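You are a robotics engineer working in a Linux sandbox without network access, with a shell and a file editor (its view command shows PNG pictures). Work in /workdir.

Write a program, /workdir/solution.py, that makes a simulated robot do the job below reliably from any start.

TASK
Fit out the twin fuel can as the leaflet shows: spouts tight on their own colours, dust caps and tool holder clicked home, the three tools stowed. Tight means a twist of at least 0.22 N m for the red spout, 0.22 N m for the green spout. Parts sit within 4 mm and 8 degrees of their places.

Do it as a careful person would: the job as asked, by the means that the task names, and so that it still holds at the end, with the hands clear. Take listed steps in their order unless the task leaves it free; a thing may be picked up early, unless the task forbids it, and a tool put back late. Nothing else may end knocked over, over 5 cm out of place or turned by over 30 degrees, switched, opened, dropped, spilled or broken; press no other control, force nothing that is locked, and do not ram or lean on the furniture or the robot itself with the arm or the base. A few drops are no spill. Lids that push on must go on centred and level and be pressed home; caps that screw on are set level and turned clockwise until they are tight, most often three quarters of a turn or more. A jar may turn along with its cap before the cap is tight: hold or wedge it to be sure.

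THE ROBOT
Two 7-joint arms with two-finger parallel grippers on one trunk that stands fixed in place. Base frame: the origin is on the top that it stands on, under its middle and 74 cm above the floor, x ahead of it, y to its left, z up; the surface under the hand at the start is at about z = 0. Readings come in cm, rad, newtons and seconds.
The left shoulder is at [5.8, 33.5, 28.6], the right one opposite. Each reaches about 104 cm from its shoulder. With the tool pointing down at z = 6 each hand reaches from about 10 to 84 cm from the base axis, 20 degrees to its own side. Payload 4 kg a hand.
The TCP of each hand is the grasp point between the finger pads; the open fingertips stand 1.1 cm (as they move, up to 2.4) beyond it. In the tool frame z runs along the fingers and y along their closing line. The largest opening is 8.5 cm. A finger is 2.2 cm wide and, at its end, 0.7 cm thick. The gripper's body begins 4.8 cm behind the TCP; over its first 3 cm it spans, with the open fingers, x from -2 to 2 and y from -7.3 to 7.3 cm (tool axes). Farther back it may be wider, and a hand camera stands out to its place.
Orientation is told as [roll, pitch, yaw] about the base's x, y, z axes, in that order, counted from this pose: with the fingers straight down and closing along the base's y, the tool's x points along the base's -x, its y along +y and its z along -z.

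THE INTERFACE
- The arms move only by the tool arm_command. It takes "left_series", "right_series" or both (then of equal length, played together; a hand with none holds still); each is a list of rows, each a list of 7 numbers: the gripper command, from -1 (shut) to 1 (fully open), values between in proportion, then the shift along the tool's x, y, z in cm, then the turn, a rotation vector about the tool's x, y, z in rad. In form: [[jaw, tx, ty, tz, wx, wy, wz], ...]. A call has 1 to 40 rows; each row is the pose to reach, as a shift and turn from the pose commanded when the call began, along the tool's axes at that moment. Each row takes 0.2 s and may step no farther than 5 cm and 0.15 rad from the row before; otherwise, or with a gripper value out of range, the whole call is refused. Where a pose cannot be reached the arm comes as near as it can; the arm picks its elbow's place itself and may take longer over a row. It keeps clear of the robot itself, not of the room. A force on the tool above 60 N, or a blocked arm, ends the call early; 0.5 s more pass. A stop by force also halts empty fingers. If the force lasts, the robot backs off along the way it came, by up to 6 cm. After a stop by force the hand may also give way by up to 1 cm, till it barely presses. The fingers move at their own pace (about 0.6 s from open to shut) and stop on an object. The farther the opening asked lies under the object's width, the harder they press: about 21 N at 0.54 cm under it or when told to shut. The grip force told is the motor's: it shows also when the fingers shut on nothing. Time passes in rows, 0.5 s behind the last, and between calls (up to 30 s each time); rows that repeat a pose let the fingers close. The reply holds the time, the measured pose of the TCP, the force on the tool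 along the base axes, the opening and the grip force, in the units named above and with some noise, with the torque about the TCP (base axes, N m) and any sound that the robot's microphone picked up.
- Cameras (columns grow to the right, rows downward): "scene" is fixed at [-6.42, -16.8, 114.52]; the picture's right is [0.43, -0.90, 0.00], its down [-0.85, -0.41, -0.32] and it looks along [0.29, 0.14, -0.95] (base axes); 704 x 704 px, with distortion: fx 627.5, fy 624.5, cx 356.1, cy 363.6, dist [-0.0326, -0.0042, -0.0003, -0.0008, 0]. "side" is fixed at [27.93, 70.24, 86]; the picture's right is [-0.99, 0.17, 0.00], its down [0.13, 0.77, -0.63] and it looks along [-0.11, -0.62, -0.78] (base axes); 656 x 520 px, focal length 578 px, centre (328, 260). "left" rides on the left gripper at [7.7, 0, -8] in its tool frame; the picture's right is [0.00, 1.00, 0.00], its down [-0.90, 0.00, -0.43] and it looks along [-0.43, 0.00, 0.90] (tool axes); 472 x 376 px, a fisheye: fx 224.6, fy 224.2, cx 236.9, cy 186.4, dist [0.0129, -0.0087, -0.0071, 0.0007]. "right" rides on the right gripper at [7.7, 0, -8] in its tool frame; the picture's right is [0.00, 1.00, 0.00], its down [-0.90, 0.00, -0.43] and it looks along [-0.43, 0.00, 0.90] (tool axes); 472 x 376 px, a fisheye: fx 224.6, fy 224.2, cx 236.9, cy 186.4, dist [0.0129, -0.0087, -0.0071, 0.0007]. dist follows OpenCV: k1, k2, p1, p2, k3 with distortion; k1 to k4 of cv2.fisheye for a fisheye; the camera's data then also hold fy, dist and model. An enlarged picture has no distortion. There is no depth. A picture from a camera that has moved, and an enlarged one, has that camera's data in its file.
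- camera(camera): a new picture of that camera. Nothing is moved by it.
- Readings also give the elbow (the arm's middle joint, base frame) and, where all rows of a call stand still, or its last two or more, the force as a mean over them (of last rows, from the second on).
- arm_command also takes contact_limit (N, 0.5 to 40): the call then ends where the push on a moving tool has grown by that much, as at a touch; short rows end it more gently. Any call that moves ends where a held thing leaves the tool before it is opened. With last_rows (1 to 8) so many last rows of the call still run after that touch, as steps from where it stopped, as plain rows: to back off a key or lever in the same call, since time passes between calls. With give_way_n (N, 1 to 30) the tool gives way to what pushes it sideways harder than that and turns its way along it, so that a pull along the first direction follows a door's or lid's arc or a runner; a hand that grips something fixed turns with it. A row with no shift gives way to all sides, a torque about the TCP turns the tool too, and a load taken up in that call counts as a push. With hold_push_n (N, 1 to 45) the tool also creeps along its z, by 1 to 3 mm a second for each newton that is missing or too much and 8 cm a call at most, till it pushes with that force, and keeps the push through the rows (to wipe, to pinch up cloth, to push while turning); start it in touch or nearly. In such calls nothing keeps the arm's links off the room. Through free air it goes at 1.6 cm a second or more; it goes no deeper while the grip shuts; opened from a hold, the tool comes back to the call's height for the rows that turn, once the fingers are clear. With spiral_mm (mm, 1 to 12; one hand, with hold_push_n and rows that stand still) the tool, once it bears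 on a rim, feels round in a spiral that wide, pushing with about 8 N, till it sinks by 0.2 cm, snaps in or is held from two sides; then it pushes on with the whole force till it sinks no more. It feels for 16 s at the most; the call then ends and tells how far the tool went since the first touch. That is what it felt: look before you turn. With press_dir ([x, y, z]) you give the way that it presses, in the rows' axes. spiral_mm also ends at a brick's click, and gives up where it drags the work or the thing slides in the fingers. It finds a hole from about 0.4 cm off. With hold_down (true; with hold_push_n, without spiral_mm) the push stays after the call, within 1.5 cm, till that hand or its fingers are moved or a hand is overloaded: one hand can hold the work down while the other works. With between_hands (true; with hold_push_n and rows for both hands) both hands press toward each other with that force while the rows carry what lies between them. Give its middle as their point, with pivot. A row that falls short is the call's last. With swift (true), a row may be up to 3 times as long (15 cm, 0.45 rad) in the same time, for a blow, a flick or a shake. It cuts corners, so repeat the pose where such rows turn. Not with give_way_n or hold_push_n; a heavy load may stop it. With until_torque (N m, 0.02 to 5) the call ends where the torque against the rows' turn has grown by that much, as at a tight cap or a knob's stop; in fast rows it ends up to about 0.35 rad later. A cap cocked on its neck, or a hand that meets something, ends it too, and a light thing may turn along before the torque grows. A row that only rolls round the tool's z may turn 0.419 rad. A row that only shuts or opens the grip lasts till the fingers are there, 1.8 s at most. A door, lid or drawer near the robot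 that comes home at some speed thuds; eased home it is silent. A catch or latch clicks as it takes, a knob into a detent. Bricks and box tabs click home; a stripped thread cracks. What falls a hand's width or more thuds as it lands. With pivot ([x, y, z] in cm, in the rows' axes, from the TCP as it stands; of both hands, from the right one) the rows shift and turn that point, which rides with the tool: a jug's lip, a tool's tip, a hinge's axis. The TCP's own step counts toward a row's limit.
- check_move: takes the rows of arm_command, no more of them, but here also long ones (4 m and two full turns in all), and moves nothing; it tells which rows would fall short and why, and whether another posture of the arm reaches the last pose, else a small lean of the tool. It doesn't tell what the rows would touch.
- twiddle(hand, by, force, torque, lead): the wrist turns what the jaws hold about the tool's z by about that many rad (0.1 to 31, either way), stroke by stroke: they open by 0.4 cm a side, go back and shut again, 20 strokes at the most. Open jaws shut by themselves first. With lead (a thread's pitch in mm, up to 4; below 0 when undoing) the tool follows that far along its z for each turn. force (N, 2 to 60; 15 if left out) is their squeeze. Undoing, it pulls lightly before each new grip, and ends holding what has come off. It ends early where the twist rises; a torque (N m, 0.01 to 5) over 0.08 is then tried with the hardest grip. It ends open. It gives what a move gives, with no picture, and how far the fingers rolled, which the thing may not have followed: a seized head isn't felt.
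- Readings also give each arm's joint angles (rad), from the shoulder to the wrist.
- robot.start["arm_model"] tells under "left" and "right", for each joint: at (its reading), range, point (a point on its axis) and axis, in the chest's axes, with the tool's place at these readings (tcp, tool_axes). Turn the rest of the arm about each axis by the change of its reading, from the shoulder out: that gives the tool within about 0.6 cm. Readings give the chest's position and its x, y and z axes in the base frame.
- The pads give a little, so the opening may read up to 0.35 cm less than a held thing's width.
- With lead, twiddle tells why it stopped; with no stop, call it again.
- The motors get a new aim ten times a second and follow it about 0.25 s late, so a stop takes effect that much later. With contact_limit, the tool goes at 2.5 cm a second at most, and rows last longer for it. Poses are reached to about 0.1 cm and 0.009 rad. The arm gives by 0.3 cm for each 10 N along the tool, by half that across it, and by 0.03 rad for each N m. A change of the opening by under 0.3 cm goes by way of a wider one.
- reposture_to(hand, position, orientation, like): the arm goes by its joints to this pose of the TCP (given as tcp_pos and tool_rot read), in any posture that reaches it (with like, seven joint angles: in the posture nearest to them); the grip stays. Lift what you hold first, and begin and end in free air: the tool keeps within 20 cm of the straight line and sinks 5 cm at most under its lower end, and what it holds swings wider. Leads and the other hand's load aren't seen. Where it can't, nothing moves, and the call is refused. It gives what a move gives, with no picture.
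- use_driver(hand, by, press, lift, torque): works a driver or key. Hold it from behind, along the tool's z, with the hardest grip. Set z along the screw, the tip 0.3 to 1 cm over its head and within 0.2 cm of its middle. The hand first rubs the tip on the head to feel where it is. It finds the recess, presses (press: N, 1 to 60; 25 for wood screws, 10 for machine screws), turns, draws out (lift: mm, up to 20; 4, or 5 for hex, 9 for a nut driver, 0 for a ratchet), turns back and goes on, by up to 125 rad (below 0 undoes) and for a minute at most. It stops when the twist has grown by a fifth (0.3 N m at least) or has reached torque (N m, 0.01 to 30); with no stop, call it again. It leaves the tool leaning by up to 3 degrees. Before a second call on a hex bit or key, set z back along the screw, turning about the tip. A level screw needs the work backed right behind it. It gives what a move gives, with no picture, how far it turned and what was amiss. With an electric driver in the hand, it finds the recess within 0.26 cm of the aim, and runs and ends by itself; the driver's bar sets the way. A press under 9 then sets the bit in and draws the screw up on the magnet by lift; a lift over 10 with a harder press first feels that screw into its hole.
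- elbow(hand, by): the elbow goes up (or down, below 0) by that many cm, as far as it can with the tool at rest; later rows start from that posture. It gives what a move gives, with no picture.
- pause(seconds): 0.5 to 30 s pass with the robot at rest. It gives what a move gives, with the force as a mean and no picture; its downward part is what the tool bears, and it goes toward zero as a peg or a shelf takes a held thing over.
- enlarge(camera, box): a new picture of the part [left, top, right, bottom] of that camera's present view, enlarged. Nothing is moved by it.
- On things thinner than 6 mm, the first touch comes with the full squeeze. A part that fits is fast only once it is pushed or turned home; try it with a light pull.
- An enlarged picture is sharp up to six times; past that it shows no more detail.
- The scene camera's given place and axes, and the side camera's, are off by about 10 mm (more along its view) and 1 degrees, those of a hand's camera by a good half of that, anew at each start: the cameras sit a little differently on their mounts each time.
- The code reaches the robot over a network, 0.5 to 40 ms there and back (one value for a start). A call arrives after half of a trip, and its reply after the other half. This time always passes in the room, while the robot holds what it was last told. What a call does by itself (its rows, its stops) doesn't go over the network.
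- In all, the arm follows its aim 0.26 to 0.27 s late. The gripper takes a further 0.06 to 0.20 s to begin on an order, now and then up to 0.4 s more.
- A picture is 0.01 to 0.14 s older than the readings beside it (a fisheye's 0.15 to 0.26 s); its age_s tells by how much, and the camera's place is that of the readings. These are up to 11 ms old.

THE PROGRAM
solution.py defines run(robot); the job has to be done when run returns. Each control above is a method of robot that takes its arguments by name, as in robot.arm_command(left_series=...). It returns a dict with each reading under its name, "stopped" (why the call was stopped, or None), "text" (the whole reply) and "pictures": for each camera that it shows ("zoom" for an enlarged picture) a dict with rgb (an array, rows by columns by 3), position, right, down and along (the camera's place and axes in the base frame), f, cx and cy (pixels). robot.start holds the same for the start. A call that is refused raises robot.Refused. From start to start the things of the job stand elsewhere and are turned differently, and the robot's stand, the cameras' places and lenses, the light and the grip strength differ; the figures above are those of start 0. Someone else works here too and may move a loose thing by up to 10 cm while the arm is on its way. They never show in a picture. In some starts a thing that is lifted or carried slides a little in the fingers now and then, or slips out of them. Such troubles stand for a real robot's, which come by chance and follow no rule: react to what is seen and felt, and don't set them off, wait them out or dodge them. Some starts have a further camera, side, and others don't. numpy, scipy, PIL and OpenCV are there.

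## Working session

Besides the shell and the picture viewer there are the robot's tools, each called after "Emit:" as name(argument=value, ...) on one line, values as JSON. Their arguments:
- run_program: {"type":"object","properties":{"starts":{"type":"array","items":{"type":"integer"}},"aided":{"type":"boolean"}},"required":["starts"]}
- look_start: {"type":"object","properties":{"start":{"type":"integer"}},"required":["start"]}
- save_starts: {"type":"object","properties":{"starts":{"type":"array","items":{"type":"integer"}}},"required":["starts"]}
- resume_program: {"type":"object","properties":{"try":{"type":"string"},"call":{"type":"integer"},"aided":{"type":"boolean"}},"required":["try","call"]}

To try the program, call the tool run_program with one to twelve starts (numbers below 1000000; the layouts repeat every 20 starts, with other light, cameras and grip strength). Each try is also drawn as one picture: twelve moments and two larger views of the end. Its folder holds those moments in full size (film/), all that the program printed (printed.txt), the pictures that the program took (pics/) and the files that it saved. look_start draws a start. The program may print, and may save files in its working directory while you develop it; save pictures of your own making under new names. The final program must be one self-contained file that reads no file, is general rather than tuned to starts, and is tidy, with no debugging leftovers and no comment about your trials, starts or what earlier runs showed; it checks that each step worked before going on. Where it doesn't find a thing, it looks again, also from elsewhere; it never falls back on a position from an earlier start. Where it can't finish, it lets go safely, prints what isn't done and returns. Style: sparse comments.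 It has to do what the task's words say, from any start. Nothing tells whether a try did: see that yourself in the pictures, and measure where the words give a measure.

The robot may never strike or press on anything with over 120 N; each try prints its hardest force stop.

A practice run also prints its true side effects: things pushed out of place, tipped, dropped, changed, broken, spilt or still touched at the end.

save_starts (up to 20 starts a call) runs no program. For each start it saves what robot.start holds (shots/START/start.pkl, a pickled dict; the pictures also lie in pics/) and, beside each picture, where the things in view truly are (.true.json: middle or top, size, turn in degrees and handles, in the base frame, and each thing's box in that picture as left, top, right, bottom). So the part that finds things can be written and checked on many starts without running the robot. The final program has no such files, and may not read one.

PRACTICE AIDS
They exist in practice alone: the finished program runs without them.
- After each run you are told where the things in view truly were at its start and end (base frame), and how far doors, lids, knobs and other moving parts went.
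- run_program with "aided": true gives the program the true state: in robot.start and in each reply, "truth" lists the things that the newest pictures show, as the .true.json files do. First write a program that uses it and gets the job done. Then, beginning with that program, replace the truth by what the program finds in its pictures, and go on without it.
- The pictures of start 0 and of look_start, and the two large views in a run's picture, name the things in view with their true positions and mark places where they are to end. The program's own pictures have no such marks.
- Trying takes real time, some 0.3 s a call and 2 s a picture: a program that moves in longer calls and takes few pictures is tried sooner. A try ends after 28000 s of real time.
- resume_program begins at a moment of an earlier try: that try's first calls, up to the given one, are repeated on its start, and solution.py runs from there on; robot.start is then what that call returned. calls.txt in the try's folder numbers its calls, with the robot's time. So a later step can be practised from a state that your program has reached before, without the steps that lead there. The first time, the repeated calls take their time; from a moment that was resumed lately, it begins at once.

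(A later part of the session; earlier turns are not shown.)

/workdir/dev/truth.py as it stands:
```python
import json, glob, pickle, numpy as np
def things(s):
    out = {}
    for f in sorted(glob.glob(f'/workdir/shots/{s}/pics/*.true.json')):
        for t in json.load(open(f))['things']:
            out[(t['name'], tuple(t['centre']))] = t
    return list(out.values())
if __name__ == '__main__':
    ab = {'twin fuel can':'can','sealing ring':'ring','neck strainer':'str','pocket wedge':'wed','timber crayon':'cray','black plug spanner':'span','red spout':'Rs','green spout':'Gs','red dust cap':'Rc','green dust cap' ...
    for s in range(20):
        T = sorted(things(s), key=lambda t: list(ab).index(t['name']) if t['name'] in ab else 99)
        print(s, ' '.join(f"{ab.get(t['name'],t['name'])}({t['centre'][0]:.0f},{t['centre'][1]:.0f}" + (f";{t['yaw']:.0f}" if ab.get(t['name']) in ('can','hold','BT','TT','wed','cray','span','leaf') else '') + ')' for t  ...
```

```bash
cd /workdir; cat src/60_plans.py src/65_scout.py
```

```text
# ---------------------------------------------------------------- grips

class Grip:
    """The tool's pose in a thing's frame, with the width between the pads."""

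    def __init__(self, frame, width, lean, depth, cost=0.0):
        self.pose = frame @ turn("y", lean) @ DOWN @ shift(z=depth - fingertip(width))
        self.width, self.lean, self.cost = width, lean, cost


SPOUT_GRIP = Grip(shift(z=8.3), 2.5, 0.0, 3.1)


@functools.cache
def grips_of(shape):
    """Ways to hold a thing; lean 0 is from its top, along its axis."""
    slight = np.radians(span(45, 15))
    steep = np.radians(span(135, 15))
    both = (np.eye(4), turn("z", np.pi))
    if shape is CAN:
        return [Grip(shift(0, 2.1, 20.6) @ side, 2.0, a, 0.9, 3 * a * a) for side in both for a in slight]
    if shape is RING:
        return [Grip(shift(z=0.3), 5.2, a, depth, 3 * a * a + 5 * (0.5 - depth))
                for depth in (0.5, 0.22) for a in slight]
    if shape is STRAINER:
        return ([Grip(shift(z=3.22), 3.8, a, 0.55, 3 * a * a) for a in np.radians(span(60, 15))]
                + [Grip(shift(z=3.22), 3.8, a, 0.9, 8) for a in steep if 1.1 < abs(a) < 1.9]
                + [Grip(shift(z=0.8), 2.6, np.pi + a, 0.8, 8) for a in slight])
    if shape is CAP:
        return [Grip(shift(z=1.3), 2.5, a, 0.9, 3 * a * a) for a in steep]
    if shape is SPOUT:
        return ([SPOUT_GRIP]
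                + [Grip(shift(z=8.3), 2.5, a, 1.6, 1 + 3 * a * a) for a in slight if a]
                + [Grip(shift(z=1.7), 4.9, a, 0.8, 5) for a in steep if abs(a) > 0.7])
    if shape is HOLDER:
        return [Grip(shift(x, 0, 8.8) @ side, 3.18, a, 0.9, 3 * a * a + 0.1 * abs(x))
                for x in (0, -3, 3) for side in both for a in np.radians(span(90, 15))]
    if shape is WEDGE:
        edgewise = [Grip(shift(z=z) @ side @ turn("z", np.pi / 2), 5.18, a, 0.7,
                         0.5 * np.cos(a) ** 2 + 0.1 * abs(z - 6))
                    for z in (6.0, 9.7) for side in both for a in steep]
        return edgewise + [Grip(shift(z=9.7) @ side, 2.2, a, 0.9, a * a)
                           for side in both for a in slight]
    if shape is CRAYON:
        return [Grip(shift(z=z), 1.58, a, 0.75, 0.5 * np.sin(2 * a) ** 2)
                for z in (4.2, 5.2, 9.5) for a in steep]
    across = [Grip(shift(z=z) @ side @ turn("z", np.pi / 2), 0.8, a, 0.6, 0.5 * np.cos(a) ** 2)
              for z in (7.0, 8.5) for side in both for a in steep if 0.7 < abs(a) < 2.4]
    return across + [Grip(shift(-1.8, 0, SPANNER_HEAD) @ side, 2.2, a, 0.9, a * a)
                     for side in both for a in slight]


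def spins_of(shape, pose):
    """Turns about its own axis that leave a thing as it is, as far as a grip can use them."""
    if not shape.round:
        return pose @ turn("z", ring_of(2 if shape is WEDGE else 1))
    if abs(pose[2, 2]) > 0.9:
        return pose @ turn("z", ring_of(24))
    level = np.arctan2(pose[2, 1], pose[2, 0])
    return pose @ turn("z", [level, level + np.pi])


class Reach:
    """How an arm comes down on a grip's pose: from the posture above it, with this opening."""

    def __init__(self, pose, height, joints, opening, cost):
        self.pose, self.height, self.joints = pose, height, joints
        self.opening, self.cost = opening, cost


def reaches(hand, thing, frames, grips, openings, height):
    """For each grip the best way to it among the thing's frames, or None."""
    found = []
    for grip in grips:
        poses = frames @ grip.pose
        cost, opening = np.full(len(poses), np.inf), np.zeros(len(poses))
        housing = hand.room.clearance(placed(poses, HOUSING_BALLS), horizon=2.0)
        good = np.flatnonzero(housing > 0.05)
        for number, extra in enumerate(openings if len(good) else ()):
            gap = min(grip.width + extra, OPEN)
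            way = shift(z=np.r_[0, 0.7, 1.5, 3:height:2.0, height])[:, None] @ poses[good]
            free = hand.room.clearance(placed(way, gripper_balls(gap)), [thing], 1.0)
            shut = hand.room.clearance(placed(way[0], finger_balls(grip.width)), [thing], 1.0)
            value = 0.3 * number + 3 * (1 - free[1:].min(0)) ** 2 + 0.1 * (2 - housing[good]) ** 2
            value[np.minimum(free.min(0), shut) < 0.04] = np.inf
            better = value < cost[good]
            cost[good[better]], opening[good[better]] = value[better], gap
        good = np.flatnonzero(np.isfinite(cost))
        found.append(None)
        if len(good):
            joints, strained = hand.best_postures(shift(z=height) @ poses[good], poses[good])
            total = cost[good] + strained
            best = total.argmin()
            if np.isfinite(total[best]):
                found[-1] = Reach(poses[good[best]], height, joints[best], opening[good[best]], total[best])
    return found


BACK = shift(z=-7)


def passable(shape, given, taken):
    """Poses of the second grip that leave room for the first hand's fingers."""
    poses = (turn("z", ring_of(4)) if shape.round else np.eye(4)[None]) @ taken.pose
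    ways = shift(z=-np.array([0, 1.5, 3, 5]))
    leaving = placed(given.pose @ ways, gripper_balls(given.width + 2)).reshape(-1, 4)
    holding = placed(given.pose, gripper_balls(given.width))
    coming = placed(poses[:, None] @ ways, gripper_balls(taken.width + 2))
    free = np.minimum(gap_between(coming, holding).min(1),
                      gap_between(placed(poses, gripper_balls(taken.width)), leaving))
    return poses[free > 1.0]


def meeting(giver, taker, given, takes):
    """Where two hands can pass a thing: their postures and the second hand's grip pose."""
    places = shift(*np.array([(36, 0, 40), (44, 0, 44), (38, 12, 40), (38, -12, 40)]).T)
    spins = turn("z", ring_of(8))
    tips = np.vstack([turn("y", [0.03]), compose(spins, turn("y", [0.76, 1.54]))])
    frames = compose(places, tips, spins) @ shift(*-takes[0, :3, 3])

    def side(hand, poses, stages):
        joints, cost = hand.best_postures(*(poses @ stage for stage in stages))
        free = hand.room.clearance(placed(poses, gripper_balls(OPEN)), horizon=8.0)
        return joints, np.where(free > 4, cost + 0.03 * (8 - free) ** 2, np.inf)

    giving, giving_cost = side(giver, frames @ given, (np.eye(4), BACK))
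    usable = np.argsort(giving_cost)[:min(200, np.isfinite(giving_cost).sum())]
    if not len(usable):
        return None
    frame, take = grid(usable, np.arange(len(takes))).T
    taking, cost = side(taker, frames[frame] @ takes[take], (BACK, np.eye(4)))
    cost += giving_cost[frame]
    for best in np.argsort(cost)[:min(40, np.isfinite(cost).sum())]:
        pair = ((giver, giving[frame[best]]), (taker, taking[best]))
        links = [np.vstack(arm_balls(hand.side, joints)[:2]) for hand, joints in pair]
        tools = [placed(forward(hand.side, joints)[2], HOUSING_BALLS) for hand, joints in pair]
        if min(gap_between(links[0], np.vstack([links[1], tools[1]])),
               gap_between(links[1], tools[0])) > 8:
            return pair[0][1], pair[1][1], takes[take[best]]
    return None
# ---------------------------------------------------------------- scouting

STATIONS = [(42, -22), (28, -32), (14, -12), (30, -4), (28, 12), (14, 24), (30, 40), (48, 30), (46, 4)]
MORE_STATIONS = [(50, -10), (14, -40), (44, -40), (22, -20), (8, 8), (36, 24), (16, 46), (52, 16), (46, 44)]
LEVEL = np.array([2, 2, 1e-3, 1e-4, 1e-4, 0.3])
FACING = turn("z", -np.pi / 2)


def rests_of(shape):
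    """Poses in which a thing may rest on the table, the usual one first."""
    tips = {STRAINER: (0, 77, 180), SPOUT: (0, 90, 102), CAP: (0, 90, 180), HOLDER: (0, 90, -90, 180),
            WEDGE: (84,), CRAYON: (90,), SPANNER: (90, -90)}.get(shape, (0,))
    turns = list(turn("x", np.radians(tips)))
    turns += list(turn("y", np.radians({HOLDER: (90, -90), WEDGE: (90,)}.get(shape, ()))))
    poses = [each @ shift(*-shape.middle) for each in turns]
    return [shift(z=-carry(pose, shape.outline)[:, 2].min()) @ pose for pose in poses]


def searches_for(thing):
    """For each way of resting, the cues for the hull and the poses to try."""
    shape, colour = thing.shape, thing.colour
    if shape is CAN:
        tops = [(name, Shape([block(x, (-6.7, 6.7), (14.8, 15.6), 1.3)])) for name, x in HALVES.items()]
        return [(tops, turn("z", ring_of(48)))]
    if shape in (BLUE_TRAY, TOOL_TRAY):
        floor = Shape([block(*zip(shape.low[:2], shape.high[:2]), (0.4, 1))])
        return [([(colour, floor), ("edges", shape)], turn("z", span(0.5, 0.04)) @ FACING)]
    searches = []
    for rest in rests_of(shape):
        usual, cues = not searches, [(colour, shape), ("edges", shape)]
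        if shape in (SPOUT, CAP):
            cues = cues[:1]
        elif shape is STRAINER and usual:
            cues[0] = colour, Shape([post(1.9, (2.9, 3.6))])
        elif shape is HOLDER and usual:
            cues[0] = colour, Shape([block((-2.7, 2.7), (-1.1, 1.1), (9.2, 9.8)),
                                     post(0.75, (9.2, 9.8), -4.5), post(1.1, (9.2, 9.8), 4.5)])
        lifts = {RING: (0.2, 1.2), WEDGE: (0.5,), CRAYON: (0.8,), SPANNER: (0.5,)}.get(shape, (0.2,))
        count = 1 if shape.round and abs(rest[2, 2]) > 0.99 else int(4 * norm(shape.high - shape.low))
        searches.append((cues, compose(shift(z=lifts), turn("z", ring_of(count))) @ rest))
    return searches


def twins_of(shape):
    """Turns about its middle after which a thing looks much the same from afar."""
    turns = [turn("z", np.pi)] if shape is HOLDER else []
    turns += [turn("y", np.pi)] if shape in (WEDGE, CRAYON) else []
    return [shift(*shape.middle) @ each @ shift(*-shape.middle) for each in turns]


def round_about(centre, reach):
    return centre + reach * BALL


def eyes_round(target, distance, slants):
    way, slant = grid(ring_of(12), slants).T
    return target + distance * np.c_[np.sin(slant) * np.cos(way), np.sin(slant) * np.sin(way),
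                                     np.cos(slant)]


class Scout:
    """Finds and measures things with the hands' cameras."""

    def __init__(self, room, left, right):
        self.room, self.left, self.right = room, left, right

    def hands_for(self, place):
        return (self.left, self.right) if place[1] > 0 else (self.right, self.left)

    def stand(self, hand, target, eyes, costs=0.0):
        """Brings the hand's camera to the best of the eyes; tells which, or None."""
        joints, cost = hand.viewpoints(target, eyes)
        cost = cost + costs
        for best in np.argsort(cost)[:min(3, np.isfinite(cost).sum())]:
            hand.other.park()
            try:
                hand.travel(joints[best])
            except NoWay:
                continue
            hand.rest()
            return eyes[best]
        return None

    def wide_views(self, stations):
        views = []
        for x, y in stations:
            target = np.array([x + 2.0, y, 0])
            eyes = np.array([(x + dx, y + dy, 50.0) for dx, dy in grid([0, -5, 5], [0, -5, 5])])
            for hand in self.hands_for(target):
                if self.stand(hand, target, eyes, 0.4 * norm(eyes - eyes[0], axis=1)) is not None:
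                    views.append(hand.picture(circle(31, 0, *target[:2], step=12)[:, :3]))
                    break
        return views

    def calibrate(self, hand, can, far_views):
        """Finds how the hand's camera sits, from the can seen from several sides."""
        target = can.pose[:3, 3] + [0, 0, 17]
        wide, close, taken = [], [], []
        for distance, slants in ((33, (0.1, 0.3)), *[(24, (0.35, 0.55))] * 3):
            eyes = eyes_round(target, distance, slants)
            crowded = sum(np.exp(-norm(eyes - eye, axis=1) / 8) * 6 for eye in taken)
            eye = self.stand(hand, target, eyes, crowded)
            if eye is not None:
                taken.append(eye)
                wide.append(hand.picture(carry(can.pose, grid([-14, 14], [-8, 8], [16]))))
                close += [hand.picture(carry(can.pose, round_about([x, 0, 18], 4.8)))
                          for x in NECK_X.values()]
        if len(wide) < 2:
            raise Trouble(f"the {hand.name} camera gets no view of the can")
        pose = can.pose
        for reach, step in ((2.8, 0.4), (0.8, 0.2)):
            near = nudges(can.middle(pose), reach, step, span(0.3 * step, 0.075 * step),
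                          span(3 * step, 1.5 * step)) @ pose
            hints = [favourite(self.room, can, [view], near, step) for view in wide]
            pose = Fit(self.room, can, wide, pose, pose, LEVEL, None, 1.5 * step, hand.lens, hints).pose
        views = wide + close + [view for view in far_views if view.lens is hand.lens]
        for reach in (0.3, 0.15):
            fit = Fit(self.room, can, views, pose, pose, LEVEL, None, reach, hand.lens)
            pose = fit.pose
        if fit.support < 0.7:
            hand.lens.error = np.zeros(6)
            raise Trouble(f"the {hand.name} camera's views of the can do not agree")
        can.put(pose)

    def find_furniture(self, wall, leaflet, views):
        target = np.array([66.0, 12, 20])
        if self.stand(self.left, target, grid([40, 36], [12], [50])) is not None:
            views = views + [self.left.picture(target + grid([-6, 6], [-14, 14], [-18, 14]))]
        masks = [view.open_pixels(self.known()) for view in views]

        def best_of(shape, places, step):
            poses = shift(*places.T) @ FACING
            return poses[sum(edge_scores(view, shape.fixed_edges[::2], poses, step, mask)
                             for view, mask in zip(views, masks)).argmax()]

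        pose = best_of(LEAFLET, grid(56 + span(16, 0.5), span(60, 0.5)), 0.6)
        leaflet.put(self.refit(leaflet, views, pose, 0.5).pose)
        wall.put(best_of(WALL, grid(leaflet.pose[0, 3] + np.arange(8, 24, 0.2), [0]), 0.25))

    def known(self):
        """The things that hide what lies behind them."""
        return [thing for thing in self.room.placed()
                if thing.shape not in (UNSEEN, WALL, BLUE_TRAY, TOOL_TRAY)]

    def refit(self, thing, views, pose, reach):
        """Fits a resting thing that is within reach of the pose."""
        upright = abs(pose[2, 2]) > 0.99
        large = thing.shape in (CAN, LEAFLET, BLUE_TRAY, TOOL_TRAY)
        step = max(0.15, reach / 8)
        turns = (0.0,) if thing.shape.round and upright else span(0.6 * step, 0.15 * step)
        near = nudges(thing.middle(pose), reach, step, turns, (0.0,) if large else span(0.25, 0.25))
        pose = favourite(self.room, thing, views, near @ pose, step)
        tilt = 0.01 if upright else 0.06
        spread = LEVEL if large else [1, 1, 0.4, tilt, tilt, 0.2]
        return Fit(self.room, thing, views, pose, shift(*thing.middle(pose)), spread)

    def coloured(self, thing, pose, views):
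        """Whether a thing that differs from another only by its colour shows it."""
        if thing.shape not in (SPOUT, CAP):
            return True
        points = carry(pose, line((0, 0, 0), (0, 0, 0.7 * thing.shape.high[2]))[:, :3])
        return max(sample(view.tint(thing.colour), view.pixels(points)[None]).mean()
                   for view in views) > 0.4

    def identify(self, thing, views, fallen=False):
        """Looks for the thing all over the views."""
        hull = Hull(views, self.known())
        searches = searches_for(thing)
        best, found = 0.0, None
        for cues, poses in searches if fallen else searches[:1]:
            candidates = hull.candidates(cues, poses, 3)
            for score, pose in candidates:
                if score < max(0.2, 0.8 * candidates[0][0]):
                    break
                if thing.shape is CAN:
                    thing.put(pose)
                    return True
                fit = self.refit(thing, views, pose, 0.6)
                if fit.support > 0.6 and score * fit.support ** 2 > best:
                    best, found = score * fit.support ** 2, fit.pose
        thing.put(found)
        return found is not None

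    def seek(self, thing):
        """Looks for a thing that is not where it was: near there first, then everywhere."""
        thing.put(None)
        rounds = [STATIONS, MORE_STATIONS]
        if thing.last_place is not None:
            centre = np.clip(thing.last_place[:2], (18, -40), (44, 40))
            rounds.insert(0, centre + [(-10, -10), (8, -10), (8, 10), (-10, 10)])
        for stations in rounds:
            views = self.wide_views(stations)
            if views and self.identify(thing, views, True) and self.inspect(thing):
                return
            thing.put(None)
        raise Trouble(f"the {thing.name} is nowhere to be seen")

    def close_views(self, thing, hands=None):
        target = thing.middle()
        size = norm(thing.shape.high - thing.shape.low) / 2
        eyes = eyes_round(target, 22 + 0.7 * size, (0.15, 0.35, 0.6))
        top = carry(thing.pose, thing.shape.middle + 0.6 * (thing.shape.corners - thing.shape.middle))
        others = {other: other.pose for other in self.room.placed([thing, *thing.riders])
                  if other.shape is not UNSEEN}
        costs = np.array([6 * (1 - in_sight(top, eye, others).mean()) for eye in eyes])
        costs += 3 * np.maximum(0.5 - np.array([angle_between(eye - target, (0, 0, 1)) for eye in eyes]), 0)
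        views = []
        for hand in hands or self.hands_for(target):
            while len(views) < 2:
                eye = self.stand(hand, target, eyes, costs)
                if eye is None:
                    break
                costs += 6 * np.exp(-norm(eyes - eye, axis=1) / 10)
                views.append(self.picture_of(hand, thing, thing.pose, 1.5))
        return views

    def picture_of(self, hand, thing, pose, margin):
        shape = thing.shape
        return hand.picture(carry(pose, grid(*zip(shape.low - margin, shape.high + margin))))

    def confirm(self, thing, views, reach):
        """Measures a thing that is within reach of where it is thought to be."""
        fit = self.refit(thing, views, thing.pose, reach)
        if fit.support < 0.6 or not self.coloured(thing, fit.pose, views):
            return False
        thing.put(fit.pose)
        return True

    def inspect(self, thing):
        """Looks closely from two sides; tells whether the thing is there."""
        views = self.close_views(thing)
        if not views or not self.confirm(thing, views, 2.4 if thing.shape is CAN else 1.2):
            return False
        fits = [self.refit(thing, views, thing.pose @ twin, 0.45)
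                for twin in (np.eye(4), *twins_of(thing.shape))]
        thing.put(max(fits, key=lambda fit: fit.support).pose)
        return True

    def feel(self, hand):
        """Measures how the held thing sits in the fingers."""
        thing, pose = hand.held, hand.held_pose()
        views = [self.picture_of(hand, thing, pose, 0.7)]
        if thing.shape.high[2] > 5:
            views.append(hand.picture(carry(pose, round_about([0, 0, 1], 3.5))))
        pads = hand.pose @ shift(z=1)
        x, z, lean = grid(span(1.2, 0.15), span(1.2, 0.15), span(0.25, 0.05)).T
        slid = pads @ shift(x, 0, z) @ turn("y", lean) @ inv(pads) @ pose
        spread = [0.4, 0.05, 0.4, 0.012, 0.1, 0.012]
        fits = [Fit(self.room, thing, views, pose, pads, spread, guess)
                for guess in (pose, favourite(self.room, thing, views, slid, 0.15))]
        fit = fits[int(fits[1].support > fits[0].support + 0.02)]
        if fit.support < 0.5:
            raise Trouble(f"the {thing.name} is not seen in the fingers")
        hand.hold = inv(hand.pose) @ fit.pose
```

```bash
cd /workdir; cat src/70_job.py
```

```text
# ---------------------------------------------------------------- the job

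LIFT = 12.0
LOOK_HEIGHT = 4.5
TIGHT = 0.4
CAN_LEEWAY = 4.2


class Step:
    """A part, its seat on the can, and how far above the seat the two first meet."""

    def __init__(self, thing, seat, entry, fasten):
        self.thing, self.seat, self.entry, self.fasten = thing, seat, entry, fasten


class Job:
    def __init__(self, robot):
        self.room = room = Room()
        self.hands = Hand(robot, room, "left", 1), Hand(robot, room, "right", -1)
        self.hands[0].other, self.hands[1].other = self.hands[::-1]
        self.scout = Scout(room, *self.hands)
        self.unseen = room.add("unseen things", UNSEEN, None, np.eye(4))
        self.wall, self.leaflet = room.add("wall", WALL), room.add("leaflet", LEAFLET)
        self.can = room.add("can", CAN)
        self.can_home = None
        self.trays = [room.add("blue tray", BLUE_TRAY, "blue"), room.add("tool tray", TOOL_TRAY, "beige")]
        self.steps = []
        for name, shape, colour, height, entry, fasten in (
                ("sealing ring", RING, "black", 16.75, 2.45, self.lay),
                ("strainer", STRAINER, "white", 16.38, 2.85, self.lay),
                ("spout", SPOUT, None, 17.4, 2.6, self.screw),
                ("dust cap", CAP, None, 25.85, 1.55, self.click)):
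            for side, x in NECK_X.items():
                thing = room.add(f"{name} of the {side} side", shape, colour or side)
                self.steps.append(Step(thing, shift(x, 0, height), entry, fasten))
        for name, shape, colour, seat, entry, fasten in (
                ("tool holder", HOLDER, "black", shift(), 6.7, self.click),
                ("wedge", WEDGE, "orange", shift(0, 0, 3.0), 6.8, self.lay),
                ("crayon", CRAYON, "blue", shift(4.5, 0, 3.05), 6.75, self.lay),
                ("spanner", SPANNER, "black", shift(-4.5, 0, 0.65), 9.15, self.lay)):
            self.steps.append(Step(room.add(name, shape, colour), HOLDER_SEAT @ seat, entry, fasten))

    def run(self):
        try:
            self.persist(self.survey)
            for step in self.steps:
                self.persist(self.install, step)
        except Trouble as trouble:
            print("Giving up:", trouble)
        for hand in self.hands:
            try:
                self.withdraw(hand)
                if hand.held:
                    self.set_down(hand, rests_of(hand.held.shape))
                hand.park()
            except Trouble as trouble:
                print(f"The {hand.name} hand is not clear:", trouble)
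        missing = [step.thing.name for step in self.steps if step.thing.seat is None]
        print("Not fitted: " + ", ".join(missing) if missing else "The can is fitted out.")

    def persist(self, action, *arguments, tries=6):
        for remaining in reversed(range(tries)):
            try:
                for hand in self.hands:
                    self.withdraw(hand)
                return action(*arguments)
            except Trouble as trouble:
                if not remaining:
                    raise
                print("Trying again:", trouble)

    def withdraw(self, hand):
        """Straight up from among the things; empty fingers open first."""
        if not hand.held and hand.gap < 0.5:
            hand.open(3.0)
        lifts = np.arange(0, 16.0)
        free = self.room.clearance(hand.tool_balls(shift(z=lifts) @ hand.pose), [self.unseen],
                                   floor=TRAVEL_FLOOR)
        height = lifts[np.argmax(np.minimum(free, 1.0))]
        if height:
            hand.rise(height)

    def survey(self):
        scout, views = self.scout, []
        for stations in (STATIONS, MORE_STATIONS):
            views += scout.wide_views(stations)
            if scout.identify(self.can, views):
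                break
        else:
            raise Trouble("the can is nowhere to be seen")
        for hand in self.hands:
            scout.calibrate(hand, self.can, views)
        self.can_home = self.can.middle()
        scout.find_furniture(self.wall, self.leaflet, views)
        things = self.trays + sorted((step.thing for step in self.steps),
                                     key=lambda thing: -np.prod(thing.shape.high - thing.shape.low))
        for thing in things:
            thing.put(None)
        missing = [thing for thing in things if not scout.identify(thing, views)]
        if missing:
            views += scout.wide_views(MORE_STATIONS)
            for thing in missing:
                scout.identify(thing, views)
        self.unseen.put(None)

    def install(self, step):
        if self.can.pose is None:
            self.scout.seek(self.can)
        hand = next((hand for hand in self.hands if hand.held), None) or self.fetch(step)
        for _ in range(4):
            way, = self.ways_in(hand, step, [self.present_grip(hand)], (0.3, 0.65))
            if way:
                break
            hand = self.pass_over(hand, step) or self.regrip(hand, step)
        else:
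            raise Trouble(f"the {step.thing.name} sits badly in the fingers")
        self.bring(hand, step, way)
        step.fasten(hand, step)
        self.let_go(hand)
        self.check(hand, step)

    # Planning

    def present_grip(self, hand):
        grip = Grip(np.eye(4), hand.width, 0.0, 0.0)
        grip.pose = inv(hand.hold)
        return grip

    def ways_in(self, hand, step, grips, slacks=(0.3,)):
        """How the hand can bring the part to within a slack of its seat with each of the grips."""
        frames = compose(shift(z=slacks), spins_of(step.thing.shape, self.can.pose @ step.seat))
        usable = [step.thing.shape is not SPOUT or norm((grip.pose - SPOUT_GRIP.pose)[:3, 2]) < 0.12
                  and abs(grip.pose[2, 3] - SPOUT_GRIP.pose[2, 3]) < 0.8 for grip in grips]
        found = iter(reaches(hand, step.thing, frames, list(itertools.compress(grips, usable)),
                             (0.9,), step.entry + LOOK_HEIGHT))
        return [next(found) if each else None for each in usable]

    def reachable(self, step):
        return any(any(self.ways_in(hand, step, grips_of(step.thing.shape))) for hand in self.hands)

    def picks(self, thing, height):
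        """Hands, grips and reaches with which the thing can be picked up, the best first."""
        grips, frames = grips_of(thing.shape), spins_of(thing.shape, thing.pose)
        picks = [(hand, grip, reach) for hand in self.hands
                 for grip, reach in zip(grips, reaches(hand, thing, frames, grips, (2.0, 1.1), height))
                 if reach]
        return sorted(picks, key=lambda pick: pick[1].cost + pick[2].cost)

    def handover(self, giver, step, given, ways):
        """The cheapest grip with which the other hand can take the part, and their meeting."""
        options = [(grip.cost + way.cost + 2 * grip.lean ** 2, grip) for grip, way in ways.items() if way]
        for _, grip in sorted(options, key=lambda option: option[0])[:8]:
            takes = passable(step.thing.shape, given, grip)
            met = len(takes) and meeting(giver, giver.other, given.pose, takes)
            if met:
                return grip, met
        return None

    def landing(self, hand, thing, grip, rests):
        """How the hand can set the thing down on a free spot, in the first of the rests that works."""
        spots = grid(np.arange(18, 56, 4.0), np.arange(-40, 46, 4.0), [0.0], [0.0])
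        size = norm(thing.shape.high - thing.shape.low) / 2
        free = self.room.clearance(spots[:, None], [thing], size + 4, -np.inf) - size
        spots = spots[np.argsort(norm(spots[:, :2] - (38, 0), axis=1) / 10 - free)[:6], :3]
        for rest, slack in itertools.product(rests, (0.3, 0.8)):
            frames = compose(shift(*spots.T) @ shift(z=slack), turn("z", ring_of(12)),
                             spins_of(thing.shape, rest)[:2])
            reach, = reaches(hand, thing, frames, [grip], (1.1,), LIFT)
            if reach:
                return reach
        return None

    def choose(self, step):
        """The best pick: straight to the seat, else by the other hand, else by way of the table."""
        thing = step.thing
        grips, picks = grips_of(thing.shape), self.picks(thing, LIFT)
        ways = {hand: dict(zip(grips, self.ways_in(hand, step, grips))) for hand in self.hands}
        direct = {(hand, grip, reach): grip.cost + reach.cost + ways[hand][grip].cost
                  for hand, grip, reach in picks if ways[hand][grip]}
        if min(direct.values(), default=np.inf) > 3.5:
            for hand, grip, reach in picks[:20]:
                if self.handover(hand, step, grip, ways[hand.other]):
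                    return hand, grip, reach
        if direct:
            return min(direct, key=direct.get)
        for rest in rests_of(thing.shape):
            for hand, grip, reach in picks[:20]:
                if self.landing(hand, thing, grip, [rest]):
                    return hand, grip, reach
        raise Trouble(f"no hand can bring the {thing.name} to its place")

    # Picking up and setting down

    def fetch(self, step):
        thing = step.thing
        if not self.reachable(step):
            self.make_room(step)
        if thing.pose is None or twins_of(thing.shape) and not self.scout.inspect(thing):
            self.scout.seek(thing)
        hand, grip, reach = self.choose(step)
        self.grasp(hand, thing, grip, reach)
        hand.rise(reach.height)
        hand.rest()
        self.scout.feel(hand)
        return hand

    def grasp(self, hand, thing, grip, reach):
        scout = self.scout
        planned, hold = thing.pose, inv(reach.pose) @ thing.pose
        hand.other.park()
        hand.open(reach.opening)
        hand.travel(reach.joints)
        views = []
        for height in (reach.height, 3.5):
            hand.glide(shift(z=height) @ thing.pose @ inv(hold))
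            hand.rest()
            views.append(scout.picture_of(hand, thing, thing.pose, 1.5))
            if not (scout.confirm(thing, views[-1:], 1.2) and scout.confirm(thing, views, 0.15)):
                thing.put(None)
                raise Trouble(f"the {thing.name} is not where it was")
            if norm(thing.middle() - thing.middle(planned)) > 0.8:
                raise Trouble(f"the {thing.name} has moved")
        goal = thing.pose @ inv(hold)
        hand.settle(shift(z=3.5) @ goal, within=0.08)
        if hand.move(goal, 0.4, contact_limit=6) and hand.pose[2, 3] > goal[2, 3] + 0.2:
            raise Trouble(f"the fingers touched on the way to the {thing.name}")
        hand.settle(goal)
        self.take(hand, thing, grip, thing.pose)

    def take(self, hand, thing, grip, pose):
        hold = inv(hand.pose) @ pose
        hand.shut()
        if abs(hand.gap - grip.width) > 0.25 + 0.05 * grip.width:
            hand.open(grip.width + 1.1)
            raise Trouble(f"the fingers missed the {thing.name}")
        centre = hold if thing.shape.round else hold @ grip.pose
        hand.held, hand.hold, hand.width = thing, shift(y=-centre[1, 3]) @ hold, hand.gap
        thing.put(None)

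    def let_go(self, hand, height=7):
        thing, pose = hand.held, hand.held_pose()
        hand.open(hand.width + 1.0)
        thing.put(pose)
        hand.rise(height)
        hand.rest()

    def set_down(self, hand, rests):
        thing = hand.held
        reach = self.landing(hand, thing, self.present_grip(hand), rests)
        if not reach:
            raise Trouble(f"there is no spot to set the {thing.name} down")
        hand.other.park()
        hand.travel(reach.joints)
        hand.glide(shift(z=1.5) @ reach.pose)
        hand.settle(shift(z=1.5) @ reach.pose, within=0.1)
        hand.move(shift(z=-1) @ reach.pose, 0.2, contact_limit=3)
        self.let_go(hand, LIFT)

    def regrip(self, hand, step):
        self.set_down(hand, rests_of(step.thing.shape))
        return self.fetch(step)

    def pass_over(self, giver, step):
        """Gives the part to the other hand, if that can take it to its seat."""
        thing, taker = step.thing, giver.other
        grips = grips_of(thing.shape)
        ways = dict(zip(grips, self.ways_in(taker, step, grips)))
        plan = self.handover(giver, step, self.present_grip(giver), ways)
        if not plan:
            return None
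        grip, (giving, taking, take) = plan
        taker.park()
        giver.travel(giving)
        taker.open(grip.width + 2)
        taker.travel(taking)
        taker.rest()
        self.scout.feel(giver)
        goal = giver.held_pose() @ take
        taker.glide(goal @ shift(z=-2.5))
        taker.settle(goal @ shift(z=-2.5), within=0.06)
        taker.move(goal, 0.4, contact_limit=6)
        taker.settle(goal)
        self.take(taker, thing, grip, giver.held_pose())
        giver.open(giver.width + 2)
        giver.glide(giver.pose @ BACK)
        giver.park()
        taker.rest()
        self.scout.feel(taker)
        return taker

    def make_room(self, step):
        """Shifts the can a little by its handle, so that the remaining seats can be reached."""
        can, start = self.can, self.can.pose
        remaining = self.steps[self.steps.index(step):]
        offsets = np.c_[np.cos(ring_of(12)), np.sin(ring_of(12)), np.zeros(12)] * CAN_LEEWAY
        goals = shift(*(self.can_home - can.middle() + offsets).T) @ start
        free = self.room.clearance(placed(goals, CAN.balls()), [can, *can.riders], 20.0, -np.inf)
        counts = np.zeros(len(goals))
        for number in np.flatnonzero(free > 0.3):
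            can.put(goals[number])
            counts[number] = self.reachable(step) and sum(map(self.reachable, remaining))
        can.put(start)
        picks = self.picks(can, 7.0)
        if not counts.any() or not picks:
            raise Trouble(f"the seat of the {step.thing.name} is out of reach")
        hand, grip, reach = picks[0]
        self.grasp(hand, can, grip, reach)
        goal = goals[np.argmax(counts + 0.01 * free)] @ inv(hand.hold)
        hand.rise(0.8, 0.3)
        hand.glide(shift(z=0.8) @ goal, 0.4)
        hand.move(goal, 0.2, contact_limit=6)
        self.let_go(hand)
        if not self.scout.inspect(can):
            self.scout.seek(can)

    # Fitting

    def aim(self, hand, step, height):
        """The tool's pose with the held part this far above its seat."""
        seat, held = shift(z=height) @ self.can.pose @ step.seat, hand.held_pose()
        if step.thing.shape.round:
            return aligned(held, seat) @ inv(hand.hold)
        frames = spins_of(step.thing.shape, seat)
        return frames[(frames[:, :3, 0] @ held[:3, 0]).argmax()] @ inv(hand.hold)

    def height_of(self, hand, step):
        return hand.held_pose()[2, 3] - step.seat[2, 3]

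    def can_views(self, hand, step):
        mouth = carry(self.can.pose @ step.seat, np.array([[0, 0, step.entry - 0.7]]))[0]
        return [hand.picture(round_about(mouth, 4.5)),
                hand.picture(carry(self.can.pose, grid([-14, 14], [-11, 7], [16])))]

    def bring(self, hand, step, way):
        """Brings the held part just above its seat, measured and lined up."""
        hand.other.park()
        hand.travel(way.joints)
        views = []
        for height in (step.entry + LOOK_HEIGHT, step.entry + 1.2):
            hand.glide(self.aim(hand, step, height))
            hand.rest()
            self.scout.feel(hand)
            views += self.can_views(hand, step)
            if not self.scout.confirm(self.can, views, 0.3 if views[2:] else 1.2):
                self.can.put(None)
                raise Trouble("the can is not where it was")
        goal = self.aim(hand, step, step.entry + 0.35)
        hand.glide(goal, 0.5)
        hand.settle(goal, hand.hold[:3, 3])

    def push(self, hand, force, rows=4, **options):
        down = (-hand.pose[2, :3]).tolist()
        return hand.send(np.zeros((rows, 6)), hold_push_n=force, press_dir=down, **options)

    def lower(self, hand, step, height, force=4):
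        """Straight down till the part is this far above its seat or touches; tells how far it is."""
        hand.move(shift(z=height - self.height_of(hand, step)) @ hand.pose, 0.2, contact_limit=force)
        return self.height_of(hand, step)

    def insert(self, hand, step, enough):
        """Lowers the part, feeling for the way in where it catches."""
        if self.lower(hand, step, -0.3) > enough:
            self.push(hand, 6, spiral_mm=3)
        if self.height_of(hand, step) > enough and self.lower(hand, step, -0.3, 6) > enough:
            hand.glide(shift(z=step.entry + 1 - self.height_of(hand, step)) @ hand.pose, 0.4)
            raise Trouble(f"the {step.thing.name} catches on its way in")

    def lay(self, hand, step):
        self.insert(hand, step, 0.8)

    def click(self, hand, step):
        heard = hand.heard
        self.insert(hand, step, 0.9)
        for force in (12, 20, 28):
            self.push(hand, force, 6)
            if hand.heard > heard:
                break

    def twist(self, hand):
        return -hand.torque @ hand.pose[:3, 2]

    def screw(self, hand, step):
        self.insert(hand, step, 1.3)
        for stroke in range(30):
            if stroke:
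                self.wind_back(hand, step)
            ahead = self.free_roll(hand, 1) - 0.7
            self.push(hand, 10)
            if ahead > 0.2 and self.roll(hand, ahead, 0.1, hold_push_n=10, until_torque=0.2):
                break
        else:
            raise Trouble(f"the {step.thing.name} does not come tight")
        self.push(hand, 20, 8)
        for _ in range(20):
            hand.send([[0, 0, 0, 0, 0, 0.015 * share] for share in (1, 2, 2, 2)], hold_push_n=20)
            if self.twist(hand) > TIGHT:
                break
        else:
            raise Trouble(f"the {step.thing.name} does not come tight")
        self.push(hand, 2)

    def wind_back(self, hand, step):
        """Takes a new grip on the spout, as far back as the wrist goes."""
        thing, angle = hand.held, self.free_roll(hand, -1)
        self.push(hand, 2)
        pose = shift(z=self.height_of(hand, step)) @ self.can.pose @ step.seat
        hand.open(3.6)
        thing.put(pose)
        self.roll(hand, -angle)
        goal = aligned(hand.pose, pose @ SPOUT_GRIP.pose)
        hand.glide(goal)
        hand.settle(goal, within=0.05)
        self.take(hand, thing, SPOUT_GRIP, pose)

    def free_roll(self, hand, sign):
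        """How far the tool can roll about its own axis."""
        angles = sign * np.arange(0.2, 5.7, 0.2)
        balls = placed(hand.pose @ turn("z", angles), gripper_balls(3.6))
        good = self.room.clearance(balls) > 0.3
        good &= hand.side * sign * hand.joints[6] + np.abs(angles) < 2.8
        return 0.2 * np.cumprod(good).sum()

    def roll(self, hand, angle, pace=0.4, **options):
        count = int(abs(angle) / pace) + 1
        for done in range(0, count, 36):
            shares = np.arange(1, min(count - done, 36) + 1) / count
            stopped = hand.send([[0, 0, 0, 0, 0, angle * share] for share in (*shares, shares[-1])],
                                **options)["stopped"]
            if stopped:
                return stopped
        return None

    def check(self, hand, step):
        """Sees whether the part sits in its place; then it rides with the can."""
        thing = step.thing
        views = [self.scout.picture_of(hand, thing, thing.pose, 1.5), *self.can_views(hand, step)[1:]]
        self.scout.confirm(self.can, views, 0.6)
        seat = self.can.pose @ step.seat
        frames = spins_of(thing.shape, seat)
        seat = frames[(frames[:, :3, 0] @ thing.pose[:3, 0]).argmax()]
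        fit = Fit(self.room, thing, views, seat, shift(*thing.middle(seat)), [0.3, 0.3, 0.3, 0.05, 0.05, 0.05])
        off = norm(thing.middle(fit.pose) - thing.middle(seat))
        if fit.support < 0.55 or off > 0.35 or tilt_of(fit.pose) > 0.11:
            raise Trouble(f"the {thing.name} does not sit in its place")
        thing.put(fit.pose)
        thing.seat = inv(self.can.pose) @ fit.pose
        self.can.riders.append(thing)


def run(robot):
    Job(robot).run()
```

```bash
cd /workdir; cat dev/debug.py dev/res.sh dev/build.py dev/mock.py
```

```text
# ================================================================ dev only
import time, pickle, traceback, os
np.set_printoptions(precision=2, suppress=True, linewidth=200)
def truth_pose(t):
    c = np.array(t['centre'], float); yaw = np.radians(t['yaw']); n = t['name']
    if n == 'twin fuel can': return shift(c[0], c[1], 0) @ turn('z', yaw) @ shift(0, 1.0, 0)
    return None
class Spy:
    def __init__(s, robot): s.r = robot; s.start = robot.start; s.Refused = robot.Refused; s.n = 0; s.clock = 0; s.truth = []; s.t0 = time.time()
    def __getattr__(s, name):
        def f(**kw):
            try: r = getattr(s.r, name)(**kw)
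            except s.Refused as e:
                log('REFUSED', name, str(e)[:150]); raise
            s.n += 1; s.last = r; s.clock = r.get('clock', s.clock)
            if name in ('camera', 'enlarge'): s.truth = r.get('truth', [])
            else:
                ex = [l[:200] for l in r['text'].split('\n') if l and not any(l.startswith(k) for k in ('left_', 'right_', 'chest', 'clock', 'truth', 'head')) and 'joints allow' not in l]
                if ex: log(name, ex)
            return r
        return f
SPY = None; LOG = None; DEPTH = [0]
def log(*a):
    global LOG
    if LOG is None: LOG = open('log.txt', 'w')
    print('%4d %4.0f %4.0f' % (SPY.n, SPY.clock, time.time() - SPY.t0), ' ' * DEPTH[0], *a, file=LOG, flush=True)
def short(a):
    if isinstance(a, Step): return a.thing.name
    if isinstance(a, (Thing, Hand)): return a.name
    if isinstance(a, (int, float, bool, str, np.floating)) or a is None: return str(round(a, 2) if isinstance(a, (float, np.floating)) else a)[:40]
    return '.'
def state(h):
    return f"{h.name[0]} {h.pose[:3, 3]} tilt {np.degrees(tilt_of(h.pose @ DOWN)):.0f} F{h.force} T{h.torque} gap {h.gap} q7 {h.joints[6]:.2f}" + (f" held {h.held_pose()[:3, 3]} tilt {np.degrees(tilt_of(h.held_pose())):.1f}" if h.held else '')
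def trace(cls, name, enter=True, after=None):
    if not hasattr(cls, name): return
    old = getattr(cls, name)
    def new(self, *a, **k):
        if enter: log(name, *map(short, a))
        DEPTH[0] += 1
        try: r = old(self, *a, **k)
        except Trouble as e:
            log('!!', name, e); raise
        finally: DEPTH[0] -= 1
        try:
            if after: after(self, r, *a)
        except Exception as e: log('trace error', name, repr(e))
        return r
    setattr(cls, name, new)
def hand_after(name):
    return lambda s, r, h, *a: log(name, '->', short(r), state(h))
for n in ('survey', 'install', 'fetch', 'pass_over', 'check', 'set_down', 'make_room', 'click', 'screw', 'review'): trace(Job, n)
for n in ('take', 'lower', 'push', 'roll', 'let_go'): trace(Job, n, False, hand_after(n))
trace(Job, 'bring', True, lambda s, r, h, *a: log('brought', state(h)))
trace(Job, 'choose', False, lambda s, r, *a: log('choose', r[0].name, 'lean %.0f' % np.degrees(r[1].lean), 'w', r[1].width, 'open', r[2].opening, 'cost %.1f' % r[2].cost))
trace(Job, 'twist', False, lambda s, r, h: log('twist %.2f' % r, state(h)))
trace(Job, 'free_roll', False, lambda s, r, h, sign: log('free_roll', sign, round(r, 1)))
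for n in ('seek', 'inspect'): trace(Scout, n)
trace(Scout, 'calibrate', True, lambda s, r, h, *a: log('lens', h.lens.error * [1, 1, 1, 57, 57, 57]))
trace(Scout, 'identify', False, lambda s, r, t, *a: log('identify', t.name, r, t.middle() if r else ''))
trace(Scout, 'confirm', False, lambda s, r, t, *a: None if r else log('confirm FAILED', t.name))
trace(Scout, 'feel', False, lambda s, r, h: log('feel', h.hold[:3, 3], state(h)))
TRUE_NAME = {'ring': 'sealing ring', 'strainer': 'neck strainer', 'spout of the red': 'red spout', 'spout of the green': 'green spout', 'cap of the red': 'red dust cap', 'cap of the green': 'green dust cap',
             'holder': 'tool holder', 'wedge': 'pocket wedge', 'crayon': 'timber crayon', 'spanner': 'black plug spanner', 'can': 'twin fuel can'}
NFIT = [0]
def overlay(view, room, thing, pose):
    im = np.ascontiguousarray(np.clip(view.image, 0, 255).astype('u1')[:, :, ::-1])
    rows = visible_edges(room, thing, pose, view)
    px = view.pixels(carry(pose, rows[:, :3]))
    for u, v in px: cv2.circle(im, (int(round(u * 16)), int(round(v * 16))), 14, (0, 255, 255), -1, cv2.LINE_AA, 4)
    return cv2.resize(im, (420, 420), interpolation=cv2.INTER_AREA)
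old_fit = Fit.__init__
def new_fit(self, room, thing, views, pose, *a, **k):
    old_fit(self, room, thing, views, pose, *a, **k)
    NFIT[0] += 1
    name = next((v for k_, v in TRUE_NAME.items() if k_ in thing.name), None)
    mid = thing.middle(self.pose); err = ''
    ts = [t for t in SPY.truth if t['name'] == name]
    if ts:
        t = min(ts, key=lambda t: norm(np.array(t['centre']) - mid))
        err = 'err %s' % (mid - t['centre'] if name != 'twin fuel can' else np.r_[(self.pose - truth_pose(t))[:2, 3], np.degrees(wrap(np.arctan2(self.pose[1, 0], self.pose[0, 0]) - np.radians(t['yaw'])))]) + ' truetilt %s' % t['tilt']
    log('fit%d' % NFIT[0], thing.name[:14], 'v%d' % len(views), 'sup %.2f n %d' % (self.support, self.count), 'mid', mid, 'tilt %.1f' % np.degrees(tilt_of(self.pose)), 'moved %.2f' % norm(mid - thing.middle(pose)), 'doubt', self.doubt[:3], err)
    if len(views) <= 4:
        os.makedirs('fits', exist_ok=True)
        cv2.imwrite('fits/%d.jpg' % NFIT[0], np.hstack([overlay(v, room, thing, self.pose) for v in views]))
Fit.__init__ = new_fit
def snapshot(job, tag):
    things = {t.name: (t.pose, t.seat, t.last_place) for t in job.room.things}
    hands = {h.name: (h.lens.error, h.lens.nominal, h.jaw, h.held and h.held.name, h.hold, h.width) for h in job.hands}
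    os.makedirs('snaps', exist_ok=True)
    pickle.dump((things, hands, job.can_home), open('snaps/%d.pkl' % SPY.n, 'wb')); log('SNAP', SPY.n, tag)
old_install = Job.install
def new_install(self, step):
    snapshot(self, step.thing.name); return old_install(self, step)
Job.install = new_install
RESUME = None
def run(robot):
    global SPY
    SPY = Spy(robot)
    try:
        if RESUME:
            things, hands, home = pickle.loads(RESUME[1])
            SPY.n = RESUME[0]
            SPY.start = dict(SPY.pause(seconds=0.5)); SPY.start['pictures'] = {h: SPY.camera(camera=h)['pictures'][h] for h in ('left', 'right')}
        job = Job(SPY)
        if RESUME:
            job.can_home = home
            by = {t.name: t for t in job.room.things}
            for n, t in by.items():
                t.pose, t.seat, t.last_place = things[n]
                if t.seat is not None: job.can.riders.append(t)
            for h in job.hands:
                h.lens.error, h.lens.nominal, h.jaw, held, h.hold, h.width = hands[h.name]; h.held = by.get(held)
            job.survey = lambda: None
            job.steps[:] = [s for s in job.steps if s.thing.seat is None]
        job.run()
    except Exception:
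        log(traceback.format_exc()); print(traceback.format_exc()[-700:])
    log('END')
#!/bin/bash
# usage: res.sh try call [extra]
cd /workdir; python -c "print('RESUME = ($2, %r)' % open('runs/$1/snaps/$2.pkl','rb').read())" > /tmp/resume.py; python dev/build.py dev/debug.py /tmp/resume.py $3
import sys, glob
parts = sorted(glob.glob('/workdir/src/*.py')) + sys.argv[1:]
text = ''.join(open(p).read().rstrip('\n') + '\n\n\n' for p in parts).rstrip('\n') + '\n'
open('/workdir/solution.py', 'w').write(text)
print(len(text.split('\n')), 'lines')
"""kinematic mock: checks the program's logic and its routes offline"""
import sys, glob, pickle, time, os
sys.path.insert(0, '/workdir/dev')
import truth
src = ''.join(open(p).read() + '\n' for p in sorted(glob.glob('/workdir/src/*.py')) + ['/workdir/dev/debug.py', '/workdir/dev/world.py'])
tmp = '/tmp/mock_src_%d.py' % os.getpid(); open(tmp, 'w').write(src); exec(compile(src, tmp, 'exec'))
class Mock:
    class Refused(Exception): pass
    def __init__(s, start):
        s.start = pickle.load(open(f'/workdir/shots/{start}/start.pkl', 'rb')); s.clock = 0
        s.q = {h: np.array(s.start[h + '_joint angles']) for h in ('left', 'right')}
        s.pose = {h: forward(s.side(h), s.q[h])[2] for h in s.q}; s.gap = {h: 8.5 for h in s.q}; s.turned = 0; s.twist = 0; s.worst = 9
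    def side(s, h): return 1 if h == 'left' else -1
    def reply(s, stopped=None, text=''):
        s.clock += 1; r = {'stopped': stopped, 'text': text, 'clock': s.clock}
        for h in s.q:
            r.update({h + '_tcp_pos': s.pose[h][:3, 3].tolist(), h + '_tool_rot': Rotation.from_matrix((s.pose[h] @ DOWN)[:3, :3]).as_euler('xyz'), h + '_joint angles': s.q[h], h + '_finger_gap': s.gap[h], h + '_contact_force': [0, 0, 0], h + '_torque': [0, 0, s.twist]})
        return r
    def pause(s, seconds): return s.reply()
    def reposture_to(s, hand, position, orientation, like):
        s.q[hand] = np.array(like); s.pose[hand] = forward(s.side(hand), s.q[hand])[2]; return s.reply()
    def ik(s, h, goal):
        q = s.q[h].copy()
        for _ in range(30):
            p = forward(s.side(h), q)[2]; e = vector_of(inv(p) @ goal) * [1, 1, 1, 20, 20, 20]
            if norm(e) < 0.01: break
            ps = forward(s.side(h), q + 1e-4 * np.eye(7))[2]
            J = np.array([vector_of(inv(p) @ x) for x in ps]).T / 1e-4 * np.array([1, 1, 1, 20, 20, 20])[:, None]
            W = np.diag([1, 1, 1, 1, 1, 1, 400.0] if norm(e[:5]) < 0.3 else np.ones(7))
            q = np.clip(q + W @ J.T @ np.linalg.solve(J @ W @ J.T + 0.5 * np.eye(6), e), JOINT_LOW, JOINT_HIGH)
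        s.q[h] = q; s.pose[h] = goal
        return norm(e) < 0.3
    def arm_command(s, left_series=None, right_series=None, **o):
        h = 'left' if left_series else 'right'; rows = np.array(left_series or right_series); assert len(rows) <= 40
        d = np.diff(np.vstack([np.zeros(7), rows]), axis=0)
        assert norm(d[:, 1:4], axis=1).max() <= 5 and (norm(d[:, 4:], axis=1).max() <= 0.15 or not rows[:, 1:6].any() and np.abs(d[:, 6]).max() < 0.419), d
        hand = s.job.hands[h == 'right']; p0 = s.pose[h]; jaw = rows[0, 0]
        if jaw > -1: s.gap[h] = (jaw + 1) / 2 * 8.5; s.twist = 0
        elif not hand.held: s.gap[h] = s.width
        step = s.step
        for row in rows:
            goal = p0 @ motion(row[1:])
            if o.get('until_torque'):
                s.turned += 0.1
                if hand.held: goal = shift(z=-(hand.held_pose()[2, 3] - 17.4) * 0.5) @ goal
                if s.turned > 19: s.turned = 0; s.twist = 0.45; return s.reply('torque')
            if o.get('contact_limit') and hand.held is step.thing and (goal @ hand.hold)[2, 3] < step.seat[2, 3] + (0.9 if step.thing.shape is SPOUT else 0.05) < (p0 @ hand.hold)[2, 3] + 0.5: return s.reply('touch')
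            if not s.ik(h, goal): return s.reply(None, 'out of reach')
        return s.reply(None, 'heard: click' if o.get('hold_push_n', 0) > 11 else '')
class FakeFit:
    def __init__(s, room, thing, views, pose, *a, **k): s.pose, s.support, s.count, s.doubt = pose, 0.9, 200, np.zeros(6)
def play(start):
    global SPY, Fit, favourite, LOG
    os.makedirs(f'/tmp/mock/{start}', exist_ok=True); os.chdir(f'/tmp/mock/{start}'); LOG = None
    m = Mock(start); SPY = Spy(m); job = m.job = Job(SPY); ts = truth.things(start); m.step = job.steps[0]
    real = Job(Mock(start)); set_truth(real, ts); where = {t.name: t.pose for t in real.room.things}
    Fit = FakeFit; favourite = lambda room, thing, views, poses, step: poses[len(poses) // 2]
    class V: lens = None
    Hand.picture = lambda self, points: V()
    def identify(thing, views, *a): thing.put(where[thing.name]); return thing.pose is not None
    job.scout.identify = identify; job.scout.coloured = lambda *a: True
    def furniture(wall, leaflet, views):
        job.scout.stand(job.hands[0], np.array([66.0, 12, 20]), grid([40, 36], [12], [50])); wall.put(where['wall']); leaflet.put(where['leaflet'])
        if os.environ.get('MORE'): job.scout.wide_views(MORE_STATIONS)
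    job.scout.find_furniture = furniture
    for n in ('take', 'install'):
        def wrapped(*a, n=n, f=getattr(job, n)):
            if n == 'take': m.width = a[2].width
            else: m.step = a[0]
            return f(*a)
        setattr(job, n, wrapped)
    for t in ('blue tray',):
        if where[t] is None: where[t] = shift(where['sealing ring of the red side'][0, 3] + 8.9, (where['sealing ring of the red side'][1, 3] + where['sealing ring of the green side'][1, 3]) / 2, 0) @ FACING
    t0 = time.time(); print('---', start, flush=True); job.run(); print('   calls', SPY.n, '%.0f s' % (time.time() - t0), flush=True)
if __name__ == '__main__':
    for s in sys.argv[1:]: play(int(s))
```

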